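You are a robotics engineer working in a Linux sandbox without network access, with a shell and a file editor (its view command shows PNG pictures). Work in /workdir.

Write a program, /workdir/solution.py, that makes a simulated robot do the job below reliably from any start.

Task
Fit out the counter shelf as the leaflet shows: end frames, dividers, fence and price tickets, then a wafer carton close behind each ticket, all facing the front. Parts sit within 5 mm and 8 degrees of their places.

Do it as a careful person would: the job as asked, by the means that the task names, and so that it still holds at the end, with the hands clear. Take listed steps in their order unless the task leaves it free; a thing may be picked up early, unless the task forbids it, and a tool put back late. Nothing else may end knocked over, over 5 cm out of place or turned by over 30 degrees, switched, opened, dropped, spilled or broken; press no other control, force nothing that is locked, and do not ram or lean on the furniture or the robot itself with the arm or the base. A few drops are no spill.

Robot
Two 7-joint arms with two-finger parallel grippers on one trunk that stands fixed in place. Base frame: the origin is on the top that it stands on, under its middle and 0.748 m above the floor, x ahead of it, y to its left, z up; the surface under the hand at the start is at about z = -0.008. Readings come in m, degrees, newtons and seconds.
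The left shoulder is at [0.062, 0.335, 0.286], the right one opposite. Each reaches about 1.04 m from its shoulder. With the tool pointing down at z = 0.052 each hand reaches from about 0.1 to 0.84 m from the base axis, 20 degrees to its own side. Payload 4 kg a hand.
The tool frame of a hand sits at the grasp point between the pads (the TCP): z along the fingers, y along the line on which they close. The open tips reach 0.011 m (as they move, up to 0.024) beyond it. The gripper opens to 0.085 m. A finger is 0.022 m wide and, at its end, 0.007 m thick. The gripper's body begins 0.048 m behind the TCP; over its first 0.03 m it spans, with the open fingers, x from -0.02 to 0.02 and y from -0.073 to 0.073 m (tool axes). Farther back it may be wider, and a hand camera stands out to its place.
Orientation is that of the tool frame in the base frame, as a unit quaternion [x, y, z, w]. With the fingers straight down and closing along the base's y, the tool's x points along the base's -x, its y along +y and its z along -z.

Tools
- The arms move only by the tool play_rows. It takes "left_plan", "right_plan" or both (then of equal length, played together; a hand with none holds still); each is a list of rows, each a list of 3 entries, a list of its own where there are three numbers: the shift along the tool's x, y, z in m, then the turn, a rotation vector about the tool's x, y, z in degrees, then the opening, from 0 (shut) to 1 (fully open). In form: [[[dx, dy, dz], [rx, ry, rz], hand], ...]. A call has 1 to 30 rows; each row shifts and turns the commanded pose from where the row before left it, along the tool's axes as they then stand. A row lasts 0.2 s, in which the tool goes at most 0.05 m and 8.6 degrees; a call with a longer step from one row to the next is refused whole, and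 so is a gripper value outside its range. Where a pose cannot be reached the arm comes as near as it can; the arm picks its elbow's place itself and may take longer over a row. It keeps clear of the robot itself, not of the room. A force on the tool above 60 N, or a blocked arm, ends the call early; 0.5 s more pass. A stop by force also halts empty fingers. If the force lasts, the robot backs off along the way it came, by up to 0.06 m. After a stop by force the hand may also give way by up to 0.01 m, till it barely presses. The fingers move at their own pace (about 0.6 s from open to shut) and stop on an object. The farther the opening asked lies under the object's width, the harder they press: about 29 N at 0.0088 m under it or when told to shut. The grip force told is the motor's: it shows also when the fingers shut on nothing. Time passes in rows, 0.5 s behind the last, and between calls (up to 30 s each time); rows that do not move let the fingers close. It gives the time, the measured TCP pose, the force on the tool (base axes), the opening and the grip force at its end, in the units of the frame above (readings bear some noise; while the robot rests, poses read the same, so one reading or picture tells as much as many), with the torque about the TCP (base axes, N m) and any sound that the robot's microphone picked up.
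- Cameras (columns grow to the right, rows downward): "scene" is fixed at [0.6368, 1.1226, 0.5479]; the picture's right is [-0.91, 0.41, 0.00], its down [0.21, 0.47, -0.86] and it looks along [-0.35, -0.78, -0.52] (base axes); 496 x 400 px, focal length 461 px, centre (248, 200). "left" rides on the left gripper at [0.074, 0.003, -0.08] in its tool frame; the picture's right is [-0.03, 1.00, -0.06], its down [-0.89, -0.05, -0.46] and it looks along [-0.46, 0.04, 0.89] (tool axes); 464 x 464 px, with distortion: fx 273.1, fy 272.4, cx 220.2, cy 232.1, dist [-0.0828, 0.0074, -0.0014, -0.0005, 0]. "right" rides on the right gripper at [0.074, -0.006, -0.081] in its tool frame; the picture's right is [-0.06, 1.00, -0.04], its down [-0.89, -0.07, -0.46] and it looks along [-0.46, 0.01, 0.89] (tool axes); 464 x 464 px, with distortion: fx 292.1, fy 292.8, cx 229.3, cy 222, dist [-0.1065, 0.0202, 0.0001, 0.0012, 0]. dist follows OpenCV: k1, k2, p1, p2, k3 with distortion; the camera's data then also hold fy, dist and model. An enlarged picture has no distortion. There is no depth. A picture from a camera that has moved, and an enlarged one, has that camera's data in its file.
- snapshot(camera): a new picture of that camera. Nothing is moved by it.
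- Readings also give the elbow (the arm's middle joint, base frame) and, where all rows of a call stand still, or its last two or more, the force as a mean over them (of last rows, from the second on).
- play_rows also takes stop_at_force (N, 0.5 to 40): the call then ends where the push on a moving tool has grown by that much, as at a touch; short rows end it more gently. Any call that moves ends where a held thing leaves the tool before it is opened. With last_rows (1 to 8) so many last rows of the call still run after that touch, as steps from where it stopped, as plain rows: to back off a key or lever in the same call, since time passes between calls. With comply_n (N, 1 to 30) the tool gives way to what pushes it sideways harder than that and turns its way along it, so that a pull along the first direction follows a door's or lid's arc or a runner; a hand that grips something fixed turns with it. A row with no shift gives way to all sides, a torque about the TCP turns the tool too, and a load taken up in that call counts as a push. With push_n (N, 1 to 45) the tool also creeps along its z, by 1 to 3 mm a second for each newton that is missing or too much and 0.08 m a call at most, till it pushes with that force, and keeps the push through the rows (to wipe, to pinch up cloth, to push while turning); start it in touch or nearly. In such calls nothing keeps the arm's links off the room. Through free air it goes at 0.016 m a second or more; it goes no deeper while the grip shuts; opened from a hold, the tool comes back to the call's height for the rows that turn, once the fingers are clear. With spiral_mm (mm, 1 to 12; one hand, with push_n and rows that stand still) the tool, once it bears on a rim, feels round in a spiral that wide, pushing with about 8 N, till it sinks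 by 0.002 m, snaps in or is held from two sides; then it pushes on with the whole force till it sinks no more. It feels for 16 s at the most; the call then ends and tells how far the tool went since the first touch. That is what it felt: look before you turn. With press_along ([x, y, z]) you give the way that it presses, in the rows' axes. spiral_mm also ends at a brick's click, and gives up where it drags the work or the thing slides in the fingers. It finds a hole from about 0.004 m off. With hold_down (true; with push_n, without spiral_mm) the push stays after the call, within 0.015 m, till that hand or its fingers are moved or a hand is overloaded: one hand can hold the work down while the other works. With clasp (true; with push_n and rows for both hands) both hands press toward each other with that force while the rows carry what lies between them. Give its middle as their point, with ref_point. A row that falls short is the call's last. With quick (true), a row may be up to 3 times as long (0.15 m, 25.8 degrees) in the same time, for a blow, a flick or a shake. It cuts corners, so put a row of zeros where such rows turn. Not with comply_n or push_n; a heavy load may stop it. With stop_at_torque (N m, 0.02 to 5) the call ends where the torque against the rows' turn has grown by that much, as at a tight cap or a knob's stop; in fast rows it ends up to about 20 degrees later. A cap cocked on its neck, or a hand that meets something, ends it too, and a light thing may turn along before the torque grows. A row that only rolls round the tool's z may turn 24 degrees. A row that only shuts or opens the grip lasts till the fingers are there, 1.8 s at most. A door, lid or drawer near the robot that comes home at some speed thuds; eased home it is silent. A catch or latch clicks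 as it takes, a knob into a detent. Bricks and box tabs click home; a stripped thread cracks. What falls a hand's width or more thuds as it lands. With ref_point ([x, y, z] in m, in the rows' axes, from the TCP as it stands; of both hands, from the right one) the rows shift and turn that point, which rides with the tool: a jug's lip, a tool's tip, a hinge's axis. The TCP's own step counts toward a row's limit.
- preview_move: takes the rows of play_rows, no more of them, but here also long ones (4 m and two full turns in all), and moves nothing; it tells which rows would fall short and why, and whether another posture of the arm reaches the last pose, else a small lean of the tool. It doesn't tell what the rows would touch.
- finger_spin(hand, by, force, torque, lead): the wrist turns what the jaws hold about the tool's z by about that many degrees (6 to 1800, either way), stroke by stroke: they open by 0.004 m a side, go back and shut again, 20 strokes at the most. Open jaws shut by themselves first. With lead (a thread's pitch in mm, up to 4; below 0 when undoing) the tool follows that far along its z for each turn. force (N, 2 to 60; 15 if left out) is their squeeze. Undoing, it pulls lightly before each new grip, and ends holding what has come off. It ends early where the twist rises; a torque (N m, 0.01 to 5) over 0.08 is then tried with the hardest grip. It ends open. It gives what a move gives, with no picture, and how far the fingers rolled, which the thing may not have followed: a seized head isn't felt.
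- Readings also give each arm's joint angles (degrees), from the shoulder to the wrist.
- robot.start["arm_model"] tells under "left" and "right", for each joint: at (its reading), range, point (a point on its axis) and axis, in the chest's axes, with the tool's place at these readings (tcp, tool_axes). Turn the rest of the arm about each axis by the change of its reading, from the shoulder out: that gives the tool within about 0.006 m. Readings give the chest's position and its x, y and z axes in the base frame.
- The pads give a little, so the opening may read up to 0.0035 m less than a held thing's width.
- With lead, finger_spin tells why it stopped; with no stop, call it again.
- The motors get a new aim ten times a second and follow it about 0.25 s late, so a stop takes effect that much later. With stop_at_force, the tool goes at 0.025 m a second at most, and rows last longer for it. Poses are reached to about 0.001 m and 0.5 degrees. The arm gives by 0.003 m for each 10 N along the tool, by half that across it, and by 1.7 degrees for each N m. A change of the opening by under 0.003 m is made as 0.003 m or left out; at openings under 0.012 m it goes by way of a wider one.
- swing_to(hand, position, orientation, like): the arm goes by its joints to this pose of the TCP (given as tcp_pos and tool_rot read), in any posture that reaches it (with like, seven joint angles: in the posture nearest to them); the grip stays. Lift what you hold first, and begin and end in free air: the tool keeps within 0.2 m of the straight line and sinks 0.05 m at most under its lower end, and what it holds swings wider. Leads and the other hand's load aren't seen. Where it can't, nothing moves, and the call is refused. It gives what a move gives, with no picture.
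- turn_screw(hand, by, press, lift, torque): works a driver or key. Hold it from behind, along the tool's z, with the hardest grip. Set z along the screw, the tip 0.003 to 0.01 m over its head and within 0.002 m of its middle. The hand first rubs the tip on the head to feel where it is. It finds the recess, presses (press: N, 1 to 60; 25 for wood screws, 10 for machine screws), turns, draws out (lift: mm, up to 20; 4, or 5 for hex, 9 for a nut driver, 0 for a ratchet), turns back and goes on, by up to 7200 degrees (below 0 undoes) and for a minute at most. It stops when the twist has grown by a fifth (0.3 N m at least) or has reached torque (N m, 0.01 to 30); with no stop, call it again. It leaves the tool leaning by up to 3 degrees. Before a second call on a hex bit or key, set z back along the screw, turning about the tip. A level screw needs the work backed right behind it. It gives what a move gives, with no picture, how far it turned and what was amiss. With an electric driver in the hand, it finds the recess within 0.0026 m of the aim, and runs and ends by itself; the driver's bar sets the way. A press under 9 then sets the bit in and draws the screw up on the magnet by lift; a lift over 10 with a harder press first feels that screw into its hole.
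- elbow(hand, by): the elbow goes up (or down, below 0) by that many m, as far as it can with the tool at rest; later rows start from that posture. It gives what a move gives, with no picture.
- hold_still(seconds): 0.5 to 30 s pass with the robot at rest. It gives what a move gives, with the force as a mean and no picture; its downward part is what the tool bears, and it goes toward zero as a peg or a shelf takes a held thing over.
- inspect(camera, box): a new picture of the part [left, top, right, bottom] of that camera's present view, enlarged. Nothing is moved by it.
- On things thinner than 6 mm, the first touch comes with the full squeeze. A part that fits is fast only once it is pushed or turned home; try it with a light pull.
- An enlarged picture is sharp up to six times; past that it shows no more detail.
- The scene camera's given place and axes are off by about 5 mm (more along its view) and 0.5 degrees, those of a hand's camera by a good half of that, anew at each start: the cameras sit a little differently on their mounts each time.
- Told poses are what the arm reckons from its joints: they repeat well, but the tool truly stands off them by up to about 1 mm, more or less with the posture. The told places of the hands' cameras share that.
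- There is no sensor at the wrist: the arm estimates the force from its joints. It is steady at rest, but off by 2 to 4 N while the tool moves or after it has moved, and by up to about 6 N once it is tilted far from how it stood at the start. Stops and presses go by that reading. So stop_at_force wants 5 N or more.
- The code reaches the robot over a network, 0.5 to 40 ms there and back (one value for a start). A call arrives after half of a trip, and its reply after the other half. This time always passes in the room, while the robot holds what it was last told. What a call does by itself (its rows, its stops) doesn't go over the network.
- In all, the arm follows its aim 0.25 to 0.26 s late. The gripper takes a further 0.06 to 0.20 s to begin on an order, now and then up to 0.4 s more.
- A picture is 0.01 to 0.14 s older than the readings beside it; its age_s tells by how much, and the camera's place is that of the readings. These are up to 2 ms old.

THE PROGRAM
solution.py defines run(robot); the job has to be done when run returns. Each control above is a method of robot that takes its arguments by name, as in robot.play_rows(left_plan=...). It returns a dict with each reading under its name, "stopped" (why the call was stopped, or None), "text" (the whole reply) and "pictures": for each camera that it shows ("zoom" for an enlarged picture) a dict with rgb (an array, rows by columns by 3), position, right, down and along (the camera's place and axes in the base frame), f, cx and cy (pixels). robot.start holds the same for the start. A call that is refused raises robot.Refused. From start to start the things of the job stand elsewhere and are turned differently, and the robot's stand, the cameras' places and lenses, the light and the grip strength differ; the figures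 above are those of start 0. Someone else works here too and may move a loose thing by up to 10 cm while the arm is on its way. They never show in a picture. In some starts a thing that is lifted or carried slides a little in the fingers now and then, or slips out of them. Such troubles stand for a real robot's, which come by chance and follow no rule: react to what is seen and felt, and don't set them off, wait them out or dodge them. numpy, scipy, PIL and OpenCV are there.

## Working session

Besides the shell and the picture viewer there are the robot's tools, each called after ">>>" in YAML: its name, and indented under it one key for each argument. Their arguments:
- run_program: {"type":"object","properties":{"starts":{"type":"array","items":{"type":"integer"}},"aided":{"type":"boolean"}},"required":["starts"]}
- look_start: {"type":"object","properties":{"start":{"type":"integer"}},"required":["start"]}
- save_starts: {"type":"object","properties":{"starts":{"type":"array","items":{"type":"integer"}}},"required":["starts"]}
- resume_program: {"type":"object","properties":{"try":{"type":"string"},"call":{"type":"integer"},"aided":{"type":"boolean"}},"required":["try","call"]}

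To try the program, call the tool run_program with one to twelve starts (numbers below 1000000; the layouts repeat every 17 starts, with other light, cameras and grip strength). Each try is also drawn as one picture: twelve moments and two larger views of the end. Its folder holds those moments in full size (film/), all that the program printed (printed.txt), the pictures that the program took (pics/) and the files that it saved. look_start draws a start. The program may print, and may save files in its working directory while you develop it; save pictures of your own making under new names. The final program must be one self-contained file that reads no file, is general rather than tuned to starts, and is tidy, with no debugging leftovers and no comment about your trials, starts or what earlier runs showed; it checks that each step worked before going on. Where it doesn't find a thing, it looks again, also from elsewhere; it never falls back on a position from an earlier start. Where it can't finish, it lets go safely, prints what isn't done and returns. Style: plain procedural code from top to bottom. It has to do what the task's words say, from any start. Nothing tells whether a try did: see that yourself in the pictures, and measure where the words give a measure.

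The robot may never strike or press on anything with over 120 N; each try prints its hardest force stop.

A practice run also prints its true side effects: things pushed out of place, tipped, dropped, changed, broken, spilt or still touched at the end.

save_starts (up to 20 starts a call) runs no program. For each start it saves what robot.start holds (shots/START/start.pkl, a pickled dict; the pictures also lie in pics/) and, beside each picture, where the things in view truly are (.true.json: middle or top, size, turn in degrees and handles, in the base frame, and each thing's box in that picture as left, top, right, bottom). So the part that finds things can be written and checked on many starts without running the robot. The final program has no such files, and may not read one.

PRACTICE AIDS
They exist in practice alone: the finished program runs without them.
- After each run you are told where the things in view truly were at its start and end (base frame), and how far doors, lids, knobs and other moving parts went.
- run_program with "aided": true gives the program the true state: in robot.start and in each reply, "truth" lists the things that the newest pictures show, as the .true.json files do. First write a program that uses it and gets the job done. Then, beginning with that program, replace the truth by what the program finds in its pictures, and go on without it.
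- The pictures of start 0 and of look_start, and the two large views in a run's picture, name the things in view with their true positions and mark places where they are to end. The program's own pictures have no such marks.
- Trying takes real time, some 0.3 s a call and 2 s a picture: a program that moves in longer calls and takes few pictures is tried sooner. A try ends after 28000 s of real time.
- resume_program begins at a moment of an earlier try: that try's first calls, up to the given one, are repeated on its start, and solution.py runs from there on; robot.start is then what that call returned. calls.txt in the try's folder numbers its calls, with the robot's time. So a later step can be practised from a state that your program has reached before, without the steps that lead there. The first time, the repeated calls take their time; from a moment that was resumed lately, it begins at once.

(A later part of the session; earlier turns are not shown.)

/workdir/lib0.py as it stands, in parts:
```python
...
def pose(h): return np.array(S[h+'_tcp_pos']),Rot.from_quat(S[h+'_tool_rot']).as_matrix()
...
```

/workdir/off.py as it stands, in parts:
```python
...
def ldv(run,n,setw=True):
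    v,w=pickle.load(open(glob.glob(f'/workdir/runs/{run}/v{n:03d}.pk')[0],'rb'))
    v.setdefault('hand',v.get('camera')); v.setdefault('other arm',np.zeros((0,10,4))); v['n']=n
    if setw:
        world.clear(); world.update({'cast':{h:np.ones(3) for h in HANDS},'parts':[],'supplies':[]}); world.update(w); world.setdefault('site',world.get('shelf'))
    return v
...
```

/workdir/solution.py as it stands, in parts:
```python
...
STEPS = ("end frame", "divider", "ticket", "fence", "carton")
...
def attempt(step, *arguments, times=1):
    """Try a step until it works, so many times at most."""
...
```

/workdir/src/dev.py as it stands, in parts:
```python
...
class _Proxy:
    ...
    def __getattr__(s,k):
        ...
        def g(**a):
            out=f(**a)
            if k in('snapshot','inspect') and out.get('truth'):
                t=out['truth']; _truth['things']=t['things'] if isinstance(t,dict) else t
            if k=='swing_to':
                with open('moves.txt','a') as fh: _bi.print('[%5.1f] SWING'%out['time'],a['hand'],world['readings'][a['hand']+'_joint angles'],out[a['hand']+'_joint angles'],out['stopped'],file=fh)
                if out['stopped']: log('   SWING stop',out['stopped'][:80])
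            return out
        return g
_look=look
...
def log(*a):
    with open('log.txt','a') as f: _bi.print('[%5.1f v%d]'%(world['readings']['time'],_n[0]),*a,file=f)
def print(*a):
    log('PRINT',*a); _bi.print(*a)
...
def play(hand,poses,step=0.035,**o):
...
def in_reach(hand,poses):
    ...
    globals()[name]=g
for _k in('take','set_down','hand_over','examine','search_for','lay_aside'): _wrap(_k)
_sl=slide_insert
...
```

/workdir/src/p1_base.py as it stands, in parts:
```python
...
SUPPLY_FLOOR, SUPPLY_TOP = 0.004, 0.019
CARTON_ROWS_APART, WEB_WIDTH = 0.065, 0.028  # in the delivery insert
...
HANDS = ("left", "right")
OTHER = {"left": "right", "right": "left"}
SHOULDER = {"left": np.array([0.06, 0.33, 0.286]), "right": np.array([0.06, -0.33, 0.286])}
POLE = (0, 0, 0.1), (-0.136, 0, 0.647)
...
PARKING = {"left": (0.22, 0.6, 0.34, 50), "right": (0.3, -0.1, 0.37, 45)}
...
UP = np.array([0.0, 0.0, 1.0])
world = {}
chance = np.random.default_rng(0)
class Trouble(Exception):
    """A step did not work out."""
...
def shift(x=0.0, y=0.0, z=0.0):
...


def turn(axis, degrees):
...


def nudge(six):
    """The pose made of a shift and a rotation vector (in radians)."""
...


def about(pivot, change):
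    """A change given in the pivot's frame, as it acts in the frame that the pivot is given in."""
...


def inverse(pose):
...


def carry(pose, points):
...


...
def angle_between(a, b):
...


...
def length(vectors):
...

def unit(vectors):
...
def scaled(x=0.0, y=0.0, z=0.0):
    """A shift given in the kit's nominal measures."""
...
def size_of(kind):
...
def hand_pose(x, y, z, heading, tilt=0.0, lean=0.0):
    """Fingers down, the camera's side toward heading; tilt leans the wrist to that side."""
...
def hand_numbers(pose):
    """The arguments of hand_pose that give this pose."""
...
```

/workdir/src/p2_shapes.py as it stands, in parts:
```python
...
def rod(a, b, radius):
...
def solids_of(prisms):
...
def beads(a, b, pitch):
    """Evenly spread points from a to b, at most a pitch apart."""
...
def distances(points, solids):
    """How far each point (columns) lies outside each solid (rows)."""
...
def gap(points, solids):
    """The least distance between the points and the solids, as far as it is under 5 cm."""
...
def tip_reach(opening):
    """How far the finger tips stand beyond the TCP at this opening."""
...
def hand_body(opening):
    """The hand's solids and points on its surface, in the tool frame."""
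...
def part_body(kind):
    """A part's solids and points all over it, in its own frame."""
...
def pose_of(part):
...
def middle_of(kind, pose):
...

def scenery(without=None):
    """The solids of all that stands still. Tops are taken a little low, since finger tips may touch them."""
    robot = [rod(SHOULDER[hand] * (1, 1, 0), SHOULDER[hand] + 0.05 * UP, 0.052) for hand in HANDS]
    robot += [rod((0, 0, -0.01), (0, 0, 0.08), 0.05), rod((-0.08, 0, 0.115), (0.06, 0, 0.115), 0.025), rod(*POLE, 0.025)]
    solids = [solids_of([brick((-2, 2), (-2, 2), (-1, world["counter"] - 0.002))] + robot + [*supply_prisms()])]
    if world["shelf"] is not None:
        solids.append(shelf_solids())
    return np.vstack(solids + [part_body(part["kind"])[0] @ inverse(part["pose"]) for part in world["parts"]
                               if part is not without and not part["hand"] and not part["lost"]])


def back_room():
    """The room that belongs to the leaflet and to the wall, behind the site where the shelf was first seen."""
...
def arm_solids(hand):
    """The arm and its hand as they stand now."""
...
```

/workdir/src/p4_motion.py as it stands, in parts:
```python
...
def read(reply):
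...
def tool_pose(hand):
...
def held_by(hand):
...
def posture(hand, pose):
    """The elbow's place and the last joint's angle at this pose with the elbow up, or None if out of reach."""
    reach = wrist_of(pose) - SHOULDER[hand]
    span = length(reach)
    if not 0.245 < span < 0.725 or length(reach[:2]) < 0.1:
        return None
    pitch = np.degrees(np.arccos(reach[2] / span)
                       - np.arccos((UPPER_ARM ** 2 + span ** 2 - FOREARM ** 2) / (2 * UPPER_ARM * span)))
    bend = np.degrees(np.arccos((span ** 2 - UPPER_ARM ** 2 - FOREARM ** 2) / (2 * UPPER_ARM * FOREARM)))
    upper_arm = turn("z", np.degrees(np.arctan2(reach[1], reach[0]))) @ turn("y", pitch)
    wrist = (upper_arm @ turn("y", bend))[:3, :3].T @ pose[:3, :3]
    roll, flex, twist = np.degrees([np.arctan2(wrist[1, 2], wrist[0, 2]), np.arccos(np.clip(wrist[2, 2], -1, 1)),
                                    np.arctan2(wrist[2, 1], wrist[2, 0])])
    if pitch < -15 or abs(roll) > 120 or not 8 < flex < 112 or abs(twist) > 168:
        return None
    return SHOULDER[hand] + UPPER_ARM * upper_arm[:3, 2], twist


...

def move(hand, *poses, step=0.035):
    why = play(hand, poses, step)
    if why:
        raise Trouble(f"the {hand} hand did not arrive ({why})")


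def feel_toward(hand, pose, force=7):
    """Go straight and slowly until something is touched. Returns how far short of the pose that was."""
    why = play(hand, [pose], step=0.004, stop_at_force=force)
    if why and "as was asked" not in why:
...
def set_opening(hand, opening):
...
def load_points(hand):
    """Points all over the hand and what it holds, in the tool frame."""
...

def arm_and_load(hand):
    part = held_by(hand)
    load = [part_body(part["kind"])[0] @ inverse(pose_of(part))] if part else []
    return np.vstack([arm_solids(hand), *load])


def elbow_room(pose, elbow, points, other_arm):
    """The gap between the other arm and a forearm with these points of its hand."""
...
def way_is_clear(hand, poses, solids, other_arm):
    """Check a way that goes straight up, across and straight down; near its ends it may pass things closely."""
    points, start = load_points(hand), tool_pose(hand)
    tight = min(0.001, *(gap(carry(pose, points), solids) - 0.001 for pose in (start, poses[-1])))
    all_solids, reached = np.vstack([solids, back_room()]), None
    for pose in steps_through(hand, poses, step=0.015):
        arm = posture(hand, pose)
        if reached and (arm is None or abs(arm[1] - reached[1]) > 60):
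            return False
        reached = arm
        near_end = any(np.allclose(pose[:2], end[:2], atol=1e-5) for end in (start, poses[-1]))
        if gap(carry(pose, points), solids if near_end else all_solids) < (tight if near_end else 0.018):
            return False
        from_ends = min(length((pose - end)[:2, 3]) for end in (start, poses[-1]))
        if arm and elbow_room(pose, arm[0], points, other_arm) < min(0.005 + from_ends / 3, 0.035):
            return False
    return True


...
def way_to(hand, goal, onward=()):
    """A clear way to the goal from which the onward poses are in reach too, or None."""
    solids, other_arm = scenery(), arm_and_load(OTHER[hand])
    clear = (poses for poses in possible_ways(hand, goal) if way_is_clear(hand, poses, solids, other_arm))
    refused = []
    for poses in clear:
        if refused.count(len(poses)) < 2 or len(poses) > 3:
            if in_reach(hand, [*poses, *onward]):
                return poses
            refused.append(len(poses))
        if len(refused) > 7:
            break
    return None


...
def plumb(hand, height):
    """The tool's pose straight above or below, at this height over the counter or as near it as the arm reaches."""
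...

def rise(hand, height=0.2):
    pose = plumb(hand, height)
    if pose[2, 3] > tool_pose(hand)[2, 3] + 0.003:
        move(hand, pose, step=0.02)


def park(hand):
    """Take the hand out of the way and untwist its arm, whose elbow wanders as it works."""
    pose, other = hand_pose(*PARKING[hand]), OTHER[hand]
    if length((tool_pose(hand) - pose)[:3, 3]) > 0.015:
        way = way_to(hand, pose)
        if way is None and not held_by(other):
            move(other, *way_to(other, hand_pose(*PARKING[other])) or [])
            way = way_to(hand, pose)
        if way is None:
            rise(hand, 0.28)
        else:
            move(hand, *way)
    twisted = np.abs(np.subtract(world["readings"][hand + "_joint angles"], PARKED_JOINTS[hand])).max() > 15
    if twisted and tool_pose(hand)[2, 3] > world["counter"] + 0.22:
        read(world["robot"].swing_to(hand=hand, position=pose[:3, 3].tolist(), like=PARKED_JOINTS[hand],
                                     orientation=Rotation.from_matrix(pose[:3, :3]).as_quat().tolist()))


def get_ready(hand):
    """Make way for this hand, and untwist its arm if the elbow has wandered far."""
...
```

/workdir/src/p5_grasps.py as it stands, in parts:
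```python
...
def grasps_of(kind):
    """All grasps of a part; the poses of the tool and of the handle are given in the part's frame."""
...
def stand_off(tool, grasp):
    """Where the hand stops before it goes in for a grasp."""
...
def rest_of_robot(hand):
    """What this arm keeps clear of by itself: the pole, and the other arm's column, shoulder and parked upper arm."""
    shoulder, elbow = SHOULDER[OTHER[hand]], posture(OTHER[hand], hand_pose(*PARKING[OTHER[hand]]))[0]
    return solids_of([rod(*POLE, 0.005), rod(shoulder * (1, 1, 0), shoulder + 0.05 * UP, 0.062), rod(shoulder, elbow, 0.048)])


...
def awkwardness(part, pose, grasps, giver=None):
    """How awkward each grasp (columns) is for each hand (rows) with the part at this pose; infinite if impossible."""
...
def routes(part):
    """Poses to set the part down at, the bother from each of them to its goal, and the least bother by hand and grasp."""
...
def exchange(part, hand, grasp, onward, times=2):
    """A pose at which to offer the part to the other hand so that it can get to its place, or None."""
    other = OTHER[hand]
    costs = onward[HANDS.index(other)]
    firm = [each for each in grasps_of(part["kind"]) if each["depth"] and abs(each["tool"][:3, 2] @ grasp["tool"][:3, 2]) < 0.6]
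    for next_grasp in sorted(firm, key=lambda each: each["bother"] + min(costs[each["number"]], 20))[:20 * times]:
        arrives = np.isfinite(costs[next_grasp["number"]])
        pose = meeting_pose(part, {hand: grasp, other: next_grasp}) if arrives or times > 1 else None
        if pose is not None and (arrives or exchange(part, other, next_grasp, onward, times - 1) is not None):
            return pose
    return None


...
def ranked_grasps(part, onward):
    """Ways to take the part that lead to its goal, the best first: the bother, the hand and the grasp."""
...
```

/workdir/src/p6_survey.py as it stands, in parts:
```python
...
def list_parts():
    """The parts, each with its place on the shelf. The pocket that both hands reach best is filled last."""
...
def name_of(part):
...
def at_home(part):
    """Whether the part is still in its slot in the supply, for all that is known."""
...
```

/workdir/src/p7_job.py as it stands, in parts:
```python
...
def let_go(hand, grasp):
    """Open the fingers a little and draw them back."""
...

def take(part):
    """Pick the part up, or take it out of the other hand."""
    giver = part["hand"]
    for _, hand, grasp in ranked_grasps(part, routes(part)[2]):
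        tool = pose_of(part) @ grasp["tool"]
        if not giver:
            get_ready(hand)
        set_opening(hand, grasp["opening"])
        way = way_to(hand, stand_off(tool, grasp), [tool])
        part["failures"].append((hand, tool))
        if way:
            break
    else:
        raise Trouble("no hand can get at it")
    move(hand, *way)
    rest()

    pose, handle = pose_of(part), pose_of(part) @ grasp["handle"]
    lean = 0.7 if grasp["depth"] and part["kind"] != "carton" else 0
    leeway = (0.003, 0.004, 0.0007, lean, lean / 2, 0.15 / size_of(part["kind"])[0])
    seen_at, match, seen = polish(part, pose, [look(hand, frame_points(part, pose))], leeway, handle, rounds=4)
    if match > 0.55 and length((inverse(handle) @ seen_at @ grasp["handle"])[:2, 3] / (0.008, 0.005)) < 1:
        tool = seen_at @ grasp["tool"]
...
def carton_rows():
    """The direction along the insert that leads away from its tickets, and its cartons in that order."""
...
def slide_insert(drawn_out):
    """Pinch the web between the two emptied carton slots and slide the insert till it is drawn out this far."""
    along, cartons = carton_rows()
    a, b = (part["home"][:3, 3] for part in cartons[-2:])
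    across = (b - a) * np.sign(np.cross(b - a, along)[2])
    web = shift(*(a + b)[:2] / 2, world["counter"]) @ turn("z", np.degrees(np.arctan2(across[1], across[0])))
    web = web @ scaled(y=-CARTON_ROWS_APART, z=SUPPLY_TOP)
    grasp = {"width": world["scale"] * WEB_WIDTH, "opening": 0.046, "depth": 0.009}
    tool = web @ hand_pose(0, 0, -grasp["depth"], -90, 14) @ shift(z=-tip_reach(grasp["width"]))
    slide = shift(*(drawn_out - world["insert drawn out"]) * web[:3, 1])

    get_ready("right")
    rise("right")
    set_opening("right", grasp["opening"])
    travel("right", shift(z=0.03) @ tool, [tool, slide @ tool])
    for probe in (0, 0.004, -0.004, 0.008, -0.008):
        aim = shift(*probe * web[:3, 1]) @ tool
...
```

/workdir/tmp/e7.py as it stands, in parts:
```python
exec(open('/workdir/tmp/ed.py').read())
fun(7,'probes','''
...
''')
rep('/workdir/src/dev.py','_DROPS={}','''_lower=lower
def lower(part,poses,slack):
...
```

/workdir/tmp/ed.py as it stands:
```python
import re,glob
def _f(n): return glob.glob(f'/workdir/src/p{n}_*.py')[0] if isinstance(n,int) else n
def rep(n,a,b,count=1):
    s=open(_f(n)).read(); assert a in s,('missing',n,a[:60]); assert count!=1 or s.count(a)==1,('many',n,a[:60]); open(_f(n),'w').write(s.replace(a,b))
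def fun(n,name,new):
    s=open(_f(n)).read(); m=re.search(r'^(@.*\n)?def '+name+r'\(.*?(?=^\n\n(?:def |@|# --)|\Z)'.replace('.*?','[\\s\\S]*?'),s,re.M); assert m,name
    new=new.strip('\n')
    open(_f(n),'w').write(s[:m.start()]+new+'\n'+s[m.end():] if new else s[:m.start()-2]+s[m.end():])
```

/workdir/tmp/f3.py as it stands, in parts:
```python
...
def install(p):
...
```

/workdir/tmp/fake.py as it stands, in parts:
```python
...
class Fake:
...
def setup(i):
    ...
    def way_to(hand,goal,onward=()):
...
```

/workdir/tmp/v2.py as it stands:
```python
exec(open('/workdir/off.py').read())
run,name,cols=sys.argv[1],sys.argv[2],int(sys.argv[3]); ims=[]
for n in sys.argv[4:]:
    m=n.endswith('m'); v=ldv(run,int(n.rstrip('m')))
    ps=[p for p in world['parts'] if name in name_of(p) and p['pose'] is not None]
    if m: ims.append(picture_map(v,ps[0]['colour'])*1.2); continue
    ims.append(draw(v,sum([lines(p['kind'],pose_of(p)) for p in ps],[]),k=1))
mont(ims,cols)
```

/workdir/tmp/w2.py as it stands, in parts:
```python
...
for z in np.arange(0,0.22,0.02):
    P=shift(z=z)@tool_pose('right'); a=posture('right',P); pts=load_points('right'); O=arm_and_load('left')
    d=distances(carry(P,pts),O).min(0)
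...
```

```bash
cd /workdir; cat > tmp/e8.py <<'E'
exec(open('/workdir/tmp/ed.py').read())
rep(4,'''    if not 0.245 < span < 0.725 or length(reach[:2]) < 0.1:''','''    if not 0.245 < span < 0.725 or length(reach[:2]) < 0.1 or unit(reach[:2])[0] < -0.8:''')
fun(4,'arm_and_load','''
def arm_and_load(hand):
    """The solids of this arm, its column and what it holds, for the other arm to keep clear of."""
    part = held_by(hand)
    load = [part_body(part["kind"])[0] @ inverse(pose_of(part))] if part else []
    return np.vstack([arm_solids(hand), solids_of([column(hand, 0.062)]), *load])
''')
rep(2,'''def scenery(without=None):''','''def column(hand, radius):
    return rod(SHOULDER[hand] * (1, 1, 0), SHOULDER[hand] + 0.05 * UP, radius)


def scenery(without=None):''')
rep(2,'''[rod(SHOULDER[hand] * (1, 1, 0), SHOULDER[hand] + 0.05 * UP, 0.052) for hand in HANDS]''','''[column(hand, 0.052) for hand in HANDS]''')
rep(5,'''    shoulder, elbow = SHOULDER[OTHER[hand]], posture(OTHER[hand], hand_pose(*PARKING[OTHER[hand]]))[0]
    return solids_of([rod(*POLE, 0.005), rod(shoulder * (1, 1, 0), shoulder + 0.05 * UP, 0.062), rod(shoulder, elbow, 0.048)])''',
'''    other = OTHER[hand]
    elbow = posture(other, hand_pose(*PARKING[other]))[0]
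    return solids_of([rod(*POLE, 0.005), column(other, 0.062), rod(SHOULDER[other], elbow, 0.048)])''')
rep(4,'''min(0.005 + from_ends / 3, 0.035)''','''min(from_ends / 3 - 0.005, 0.03)''')
rep(4,'''        from_ends = min(length((pose - end)[:2, 3]) for end in (start, poses[-1]))''','''        from_ends = min(length((pose - end)[:3, 3] * (1, 1, 0.25)) for end in (start, poses[-1]))''')
rep(4,'''        if len(refused) > 7:''','''        if len(refused) > 15:''')
fun(4,'travel','''
def feel_upward(hand):
    """Go up a little by touch, if the hand is hemmed in."""
    if gap(carry(tool_pose(hand), load_points(hand)), scenery()) < 0.02:
        feel_toward(hand, shift(z=0.035) @ tool_pose(hand))


def travel(hand, goal, onward=()):
    """Go to the goal by a clear way, if need be from higher up or afresh from the parking place."""
    way = way_to(hand, goal, onward)
    for get_free in (feel_upward, feel_upward, park):
        if not way:
            get_free(hand)
            way = way_to(hand, goal, onward)
    if not way:
        raise Trouble(f"the {hand} hand has no clear way")
    move(hand, *way)
''')
fun(4,'rise','''
def rise(hand, height=0.2):
    """Go straight up toward this height, as far as the robot's own body allows."""
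    poses = beads(plumb(hand, height), tool_pose(hand), 0.02)
    highest = next((pose for pose in poses if pose[2, 3] > poses[-1][2, 3] + 0.003 and in_reach(hand, [pose])), None)
    if highest is not None:
        move(hand, highest, step=0.02)
''')
rep(4,'rise(hand, 0.28)','rise(hand, 0.34)')
rep(4,'''    if twisted and tool_pose(hand)[2, 3] > world["counter"] + 0.22:''','''    if twisted and carry(tool_pose(hand), load_points(hand))[:, 2].min() > world["counter"] + 0.2:''')
fun(4,'move','''
def move(hand, *poses, step=0.035):
    """Go through the poses, and lift the elbow if it has sagged toward the wall on the way."""
    why = play(hand, poses, step)
    if why:
        raise Trouble(f"the {hand} hand did not arrive ({why})")
    if distances(np.array([world["readings"][hand + "_elbow"]]), back_room()).min() < 0.05:
        read(world["robot"].elbow(hand=hand, by=0.08))
''')
E
python3 tmp/e8.py; cat > tmp/w3.py <<'E'
__name__='x'; exec(open('/workdir/tmp/fake.py').read())
for i in range(17):
    SH=setup(i); world.update(shelf=SH,site=SH); world['parts']=list_parts()
    for p in world['parts']: p['pose']=p['home']=TRUE[p['kind'],p['colour']].pop(); p['lost']=False
    along,cartons=carton_rows()
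    for c in cartons[:2]: c['lost']=True
    a,b=(part["home"][:3,3] for part in cartons[-2:]); across=(b-a)*np.sign(np.cross(b-a,along)[2])
    web=shift(*(a+b)[:2]/2,world["counter"])@turn("z",np.degrees(np.arctan2(across[1],across[0])))@scaled(y=-CARTON_ROWS_APART,z=SUPPLY_TOP)
    out=[]
    S=np.vstack([part_body(p['kind'])[0]@inverse(p['pose']) for p in world['parts'] if not p['lost']])
    for tilt in (14,10,7):
        tool=web@hand_pose(0,0,-0.009,-90,tilt)@shift(z=-tip_reach(0.028)); pts=hand_body(0.046)[1]
        out.append((round(1000*gap(carry(tool,pts),S)),*[round(1000*elbow_room(T,posture('right',T)[0],pts,rest_of_robot('right'))) for T in (tool,shift(*0.09*web[:3,1])@tool)]))
    print(i,out)
E
python3 tmp/w3.py
```

```text
0 [(21, 34, 50), (14, 42, 50), (8, 48, 50)]
1 [(27, 41, 50), (19, 48, 50), (13, 50, 50)]
2 [(21, 17, 50), (13, 28, 50), (7, 37, 50)]
3 [(23, 31, 50), (16, 38, 50), (10, 45, 50)]
4 [(22, 3, 50), (15, 11, 50), (9, 17, 50)]
5 [(26, 14, 50), (18, 25, 50), (13, 33, 50)]
6 [(25, 13, 50), (17, 20, 50), (11, 24, 50)]
7 [(23, 30, 50), (15, 38, 50), (10, 45, 50)]
8 [(23, 17, 50), (15, 26, 50), (9, 31, 50)]
9 [(22, 8, 50), (14, 16, 50), (9, 21, 50)]
10 [(22, 5, 50), (15, 17, 50), (9, 25, 50)]
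11 [(20, 49, 50), (12, 50, 50), (7, 50, 50)]
12 [(21, 13, 50), (13, 23, 50), (7, 31, 50)]
13 [(19, 8, 50), (11, 16, 50), (6, 21, 50)]
14 [(20, 16, 50), (12, 23, 50), (6, 29, 50)]
15 [(24, 41, 50), (16, 48, 50), (10, 50, 50)]
16 [(24, 50, 50), (16, 50, 50), (11, 50, 50)]
```

```bash
cd /workdir; sed -i 's/-grasp\["depth"\], -90, 14)/-grasp["depth"], -90, 9)/' src/p7_job.py; for r in runs/025_*; do echo $r; grep "ticket: no hand" $r/log.txt | awk '{k=$5; if(!(k in s)){s[k]=1; print}}'; done
```

```text
runs/025_start106
[1325.0 v174] PRINT The green ticket: no hand can get at it.
[1598.1 v211] PRINT The yellow ticket: no hand can get at it.
runs/025_start107
[862.6 v135] PRINT The purple ticket: no hand can get at it.
runs/025_start108
runs/025_start109
```

```bash
cd /workdir; cat >> src/p5_grasps.py <<'E'


def presses(kind):
    """Ways to set both finger tips on the middle of a flat part's front or back, given like grasps."""
    opening, face = 0.016, turn("x", 90) @ shift(z=size_of(kind)[1] / 2)
    return [{"tool": middle_of(kind, turn("z", side)) @ face @ hand_pose(0, 0, 0, heading, tilt)
             @ shift(-0.011 * np.sign(tilt), 0, -tip_reach(opening)), "width": opening, "opening": opening, "depth": 0.0}
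            for side in (0, 180) for heading in range(0, 360, 30) for tilt in (0, -20, 20, -40, 40)]


def ranked_drags(part):
    """Ways to draw a flat part to where it can be picked up, the best first: the bother, hand, press and new pose."""
    pose, solids, drags = part["pose"], scenery(without=part), []
    pivot, body = shift(*middle_of(part["kind"], pose)[:3, 3]), part_body(part["kind"])[1]
    least_room = min(gap(carry(pose, body), solids) - 0.001, 0.001)
    foremost = min(carry(inverse(world["shelf"]), pivot[:3, 3])[1], 0.02)
    pinches = [grasp for grasp in grasps_of(part["kind"]) if not grasp["depth"] and grasp["bother"] < 2.5]
    usable = [press for press in presses(part["kind"]) if np.isfinite(awkwardness(part, pose, [press])).any()]
    for reach in np.linspace(0.005, 0.09, 150) if usable else ():
        change = chance.uniform(-1, 1, 6) * (reach, reach, 0, 0, 0, 0.9)
        poses = [about(pivot, nudge(share * change)) @ pose for share in np.linspace(0, 1, 7)]
        if carry(inverse(world["shelf"]), pivot[:3, 3] + change[:3])[1] < foremost:
            continue
        if gap(np.vstack([carry(each, body) for each in poses]), solids) > least_room:
            bother = 2 * awkwardness(part, poses[-1], pinches).min() + length(change[:3]) / 0.08 + abs(change[5])
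            if np.isfinite(bother):
                costs = bother + np.max([awkwardness(part, each, usable) for each in poses[::2]], axis=0)
                row, column = np.unravel_index(costs.argmin(), costs.shape)
                drags += [(costs.min(), HANDS[row], usable[column], poses[-1])] if np.isfinite(costs.min()) else []
    return sorted(drags, key=lambda drag: drag[0])
E
sed -i 's/row, column = np.unravel_index(costs.argmin(), costs.shape)/row, number = np.unravel_index(costs.argmin(), costs.shape)/; s/usable\[column\]/usable[number]/' src/p5_grasps.py
cat > tmp/w4.py <<'E'
exec(open('/workdir/off.py').read())
for run,n,col in (('025_start106',174,'green'),('025_start106',211,'yellow'),('025_start107',135,'purple')):
    for f in (part_body,grasps_of): f.cache_clear()
    ldv(run,n); p=[p for p in world['parts'] if name_of(p)==col+' ticket'][0]; p['failures']=[]; t=time.time()
    M=middle_of('ticket',p['pose']); print(run,n,(1000*carry(inverse(world['shelf']),M[:3,3])).round(),M[:3,3].round(3),M[2,:3].round(2),'gap',gap(carry(p['pose'],part_body('ticket')[1]),scenery(p)),'usable',np.isfinite(awkwardness(p,p['pose'],presses('ticket'))).sum(1))
    D=ranked_drags(p); print(len(D),round(time.time()-t,1))
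    for c,h,g,P in D[:3]: print('  ',round(c,1),h,hand_numbers(p['pose']@g['tool'])[3:].round(),(1000*(middle_of('ticket',P)-M)[:3,3]).round(),round(angle_between(P,p['pose'])))
E
python3 tmp/w4.py
```

```text
025_start106 174 [278.  53.  14.] [0.158 0.236 0.008] [-0.33  0.94 -0.1 ] gap 0.0020049857 usable [0 3]
0 0.9
025_start106 211 [95. 83. 60.] [0.335 0.292 0.055] [-1.   -0.02 -0.  ] gap -0.0007560849 usable [0 0]
0 0.5
025_start107 135 [272. -83.   2.] [ 0.104  0.227 -0.004] [-0.01  1.    0.02] gap 0.0018157158 usable [1 5]
14 1.4
   5.9 right [-60.  20.   1.] [-47. -68.   0.] 7
   7.4 right [-60.  20.   1.] [-23. -35.   0.] 2
   8.3 right [-30.  20.   1.] [-57. -69.   0.] 21
```

```bash
cd /workdir; python3 tmp/v2.py 025_start106 ticket 3 172 173 174 209 210 211
```

```text
(no output)
```

View /workdir/tmp/a.png

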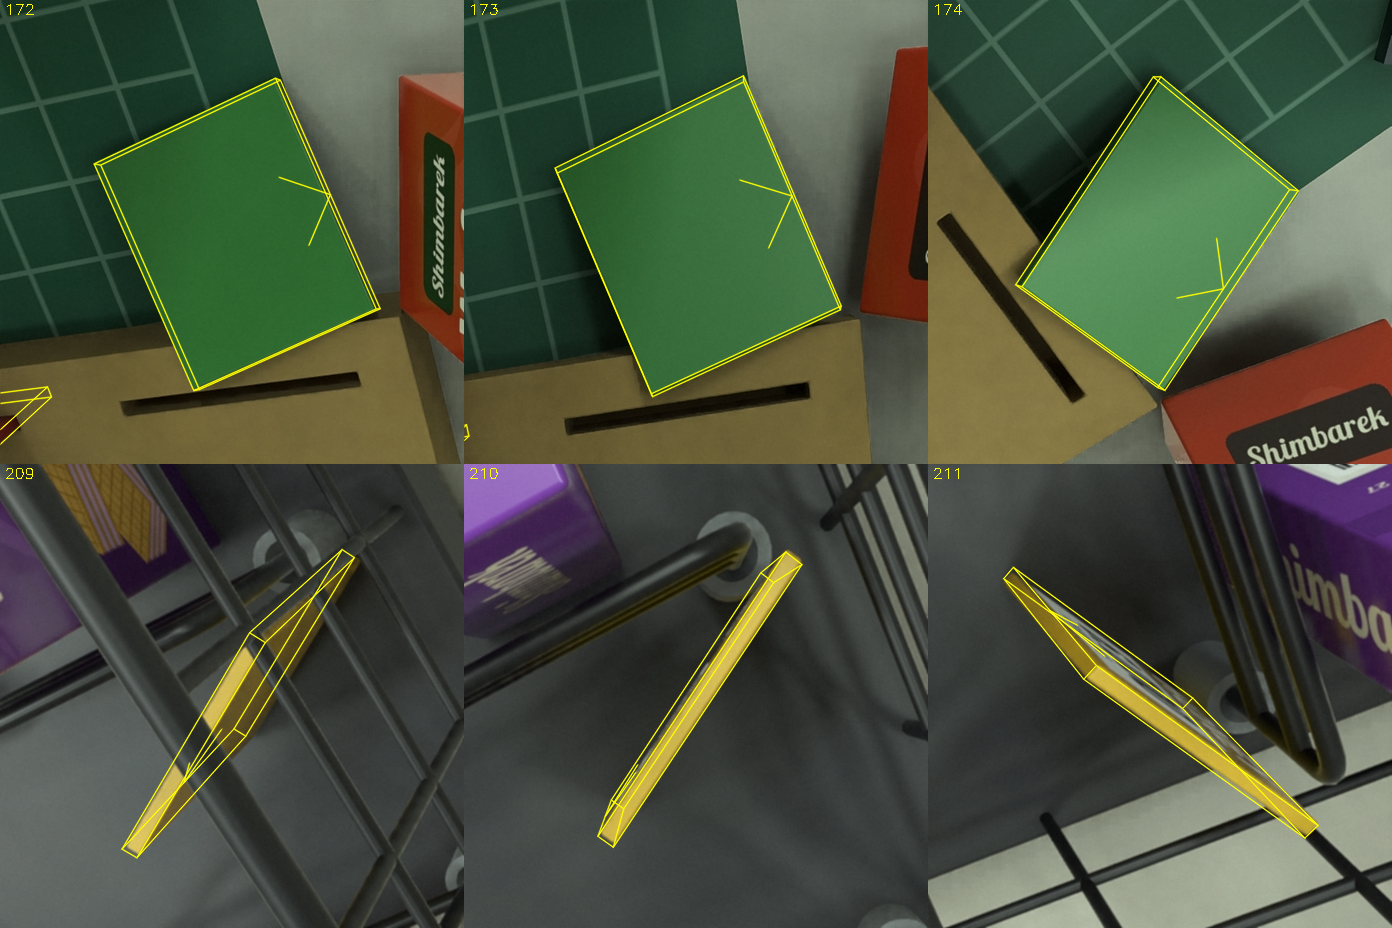

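```bash
cd /workdir; cat > tmp/e9.py <<'E'
exec(open('/workdir/tmp/ed.py').read())
fun(5,'presses','''
def presses(part):
    """Ways to set the tips of the shut fingers on top of a part, given like grasps."""
    body = carry(part["pose"], part_body(part["kind"])[1])
    for heading, tilt in chance.uniform((0, -45), (360, 45), (400, 2)):
        aim = 0.4 * body.mean(0) + 0.6 * chance.choice(body)
        spot = body[np.argmin(length((body - aim)[:, :2]) - body[:, 2] / 3)]
        tool = hand_pose(*spot, heading, tilt) @ shift(-0.011 * np.sign(tilt), 0, -tip_reach(0))
        yield {"tool": inverse(part["pose"]) @ tool, "width": 0.0, "opening": 0.0, "depth": 0.0,
               "bother": length((spot - body.mean(0))[:2]) / 0.015}
''')
fun(5,'ranked_drags','''
def ranked_drags(part):
    """Ways to draw a part to where it is easier to pick up, the best first: the bother, hand, press and new pose."""
    pose, solids, drags = part["pose"], scenery(without=part), []
    pivot, body = shift(*middle_of(part["kind"], pose)[:3, 3]), part_body(part["kind"])[1]
    least_room = min(gap(carry(pose, body), solids) - 0.001, 0.001)
    foremost = min(carry(inverse(world["shelf"]), pivot[:3, 3])[1], 0.02)
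    usable = [press for press in presses(part) if np.isfinite(awkwardness(part, pose, [press])).any()][:30]
    for reach in np.linspace(0.01, 0.09, 200):
        change = chance.uniform(-1, 1, 6) * (reach, reach, 0, 0, 0, 0.04 / max(size_of(part["kind"])))
        poses = [about(pivot, nudge(share * change)) @ pose for share in np.linspace(0, 1, 7)]
        stays_on_top = carry(inverse(world["shelf"]), pivot[:3, 3] + change[:3])[1] > foremost
        if len(drags) < 25 and stays_on_top and gap(np.vstack([carry(each, body) for each in poses]), solids) > least_room:
            costs = np.max([awkwardness(part, each, usable) for each in poses[::2]], axis=0) + [press["bother"] for press in usable]
            if np.isfinite(costs).any():
                row, number = np.unravel_index(costs.argmin(), costs.shape)
                picking = min(awkwardness(part, poses[-1], grasps_of(part["kind"])).min(), 12 - length(change[:3]) / 0.03)
                drags.append((costs.min() + 2 * picking, HANDS[row], usable[number], poses[-1]))
    return sorted(drags, key=lambda drag: drag[0])
''')
rep(7,'''def take(part):
    """Pick the part up, or take it out of the other hand."""
    giver = part["hand"]
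    for _, hand, grasp in ranked_grasps(part, routes(part)[2]):''','''def drag(part):
    """Set the finger tips on a part that has fallen awkwardly, and draw it to another spot."""
    for _, hand, press, goal in ranked_drags(part)[:6]:
        tool = part["pose"] @ press["tool"]
        get_ready(hand)
        set_opening(hand, 0)
        way = way_to(hand, stand_off(tool, press), [tool, goal @ press["tool"]])
        if way:
            move(hand, *way)
            if not feel_toward(hand, shift(z=0.006) @ tool, force=5):
                feel_toward(hand, shift(z=-0.008) @ tool, force=5)
            feel_toward(hand, shift(z=-0.0015) @ tool_pose(hand), force=12)
            feel_toward(hand, goal @ inverse(part["pose"]) @ tool_pose(hand), force=12)
            part["pose"] = goal
            let_go(hand, press)
            return


def take(part):
    """Pick the part up, or take it out of the other hand."""
    giver, onward = part["hand"], routes(part)[2]
    for _, hand, grasp in ranked_grasps(part, onward):''')
rep(7,'''    else:
        raise Trouble("no hand can get at it")''','''    else:
        if not giver and not at_home(part) and np.isfinite(onward).any():
            drag(part)
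        raise Trouble("no hand could get at it")''')
E
python3 tmp/e9.py; sed -i "s/presses('ticket')/list(presses(p))/" tmp/w4.py; python3 tmp/w4.py
```

```text
025_start106 174 [278.  53.  14.] [0.158 0.236 0.008] [-0.33  0.94 -0.1 ] gap 0.0020049857 usable [15 86]
25 6.0
   3.9 right [-34.  18.  -0.] [-15.   1.   0.] 12
   3.9 right [-34.  18.  -0.] [-13.   2.   0.] 15
   5.0 right [-34.  18.  -0.] [-15.   2.   0.] 7
025_start106 211 [95. 83. 60.] [0.335 0.292 0.055] [-1.   -0.02 -0.  ] gap -0.0007560849 usable [1 3]
21 11.6
   6.2 right [-175.   19.   -0.] [-25.  25.   0.] 19
   7.7 right [  7. -17.  -0.] [-34.  26.   0.] 18
   8.2 right [-175.   19.   -0.] [-23.  17.   0.] 17
025_start107 135 [272. -83.   2.] [ 0.104  0.227 -0.004] [-0.01  1.    0.02] gap 0.0018157158 usable [ 9 35]
25 6.3
   9.1 right [-33.  24.  -0.] [-35. -40.   0.] 31
   9.3 right [-40.  25.  -0.] [ -8. -15.   0.] 4
   9.6 right [-40.  25.  -0.] [-25. -30.   0.] 5
```

```bash
cd /workdir; cat > tmp/e10.py <<'E'
exec(open('/workdir/tmp/ed.py').read())
fun(7,'fit_out','''
def carry_out(kind):
    """Do one step of the leaflet. Returns whether all its parts are in place."""
    parts = [part for part in world["parts"] if part["kind"] == kind]
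    if kind == "ticket" and any(map(at_home, parts)):
        attempt(uncover_tickets, times=3)
    for part in parts:
        install(part)
    if world["insert drawn out"] > 0.015:
        attempt(slide_insert, 0, times=3)
    return all(map(is_placed, parts))


def fit_out():
    """Go through the steps. One that fails holds up the later ones, except in the last round."""
    attempt(measure_shelf, times=4)
    if not world["parts"]:
        return
    for supply in ("insert", "block"):
        attempt(survey, supply, times=2)
    for last_round in (False, False, True):
        for kind in STEPS:
            if not carry_out(kind) and not last_round:
                break
        attempt(review)
        if all(map(is_placed, world["parts"])):
            return
''')
rep('/workdir/src/dev.py',"'search_for','lay_aside'","'search_for','lay_aside','drag'")
rep('/workdir/src/dev.py',"            return out\n        return g","            if k=='elbow': log('   ELBOW',a['hand'],world['readings'][a['hand']+'_elbow'],out[a['hand']+'_elbow'],(1000*np.subtract(out[a['hand']+'_tcp_pos'],world['readings'][a['hand']+'_tcp_pos'])).round(1),out['stopped'])\n            return out\n        return g")
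E
python3 tmp/e10.py; cat src/p[0-9]_*.py src/dev.py > solution.py; (timeout 550 python3 tmp/f3.py 4 10 9 > tmp/o1.txt 2>&1 &) ; timeout 550 python3 tmp/f3.py 15 13 11; cat tmp/o1.txt
```

```text
15 e:L>-156 | e:L(10)>156 | d:L>-78 | d:L>0 | d:L>78 | c:WR>117 | c:WL>-117 | t:R(-20)>-39 L(36)>117 | t:R(-10)>39 | t:L>-117 | t:L>-39 | f:L>0 | c:L>-117 | c:L>-39 | c:L>39 | c:L(20)>117 737 107
13 e:L>-156 | e:L>156 | d:L>-78 | d:L>0 | d:L>78 | c:WR(-20)>39 | c:WR(-10)>117 | t:R(-10)>117 | t:R(-20)>39 | t:L(-10)>-117 | t:L(20)>-39 | f:L>0 | c:L>-117 | c:L>-39 | c:L>39 | c:L>117 690 111
11 e:L>-156 | e:L>156 | d:L>-78 | d:L>0 | d:L>78 | c:WR>117 | c:WL>-117 | t:R>117 | t:R(-10)>39 | t:L>-117 | t:L(10)>-39 | f:L(10)>0 | c:L>-117 | c:L>-39 | c:L>39 | c:L(10)>117 697 107
4 e:L>-156 | e:L(10)>156 | d:L>-78 | d:L>0 | d:L>78 | c:WR(-10)>117 | c:WL(20)>-117 | t:L(20)>117 | t:L(36)>39 | t:L(20)>-117 | t:L(20)>-39 | f:L>0 | c:L>-117 | c:L>-39 | c:L>39 | c:L>117 718 106
10 e:L>-156 | e:L>156 | d:L>-78 | d:L>0 | d:L>78 | c:WR>117 | c:WR(-10)>39 | t:R>117 | t:R(-10)>39 | t:L(10)>-117 | t:R(-20)>-39 | f:L>0 | c:L>-117 | c:L>-39 | c:L>39 | c:L>117 666 116
9 e:L>-156 | e:L>156 | d:L>-78 | d:L>0 | d:L>78 | c:WR>117 | c:WR(-20)>39 | t:L(20)>117 | t:L(20)>39 | t:L(36)>-39 L>-117 | t:L>-39 | f:L>0 | c:L>-117 | c:L>-39 | c:L>39 | c:L(10)>117 728 104
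```

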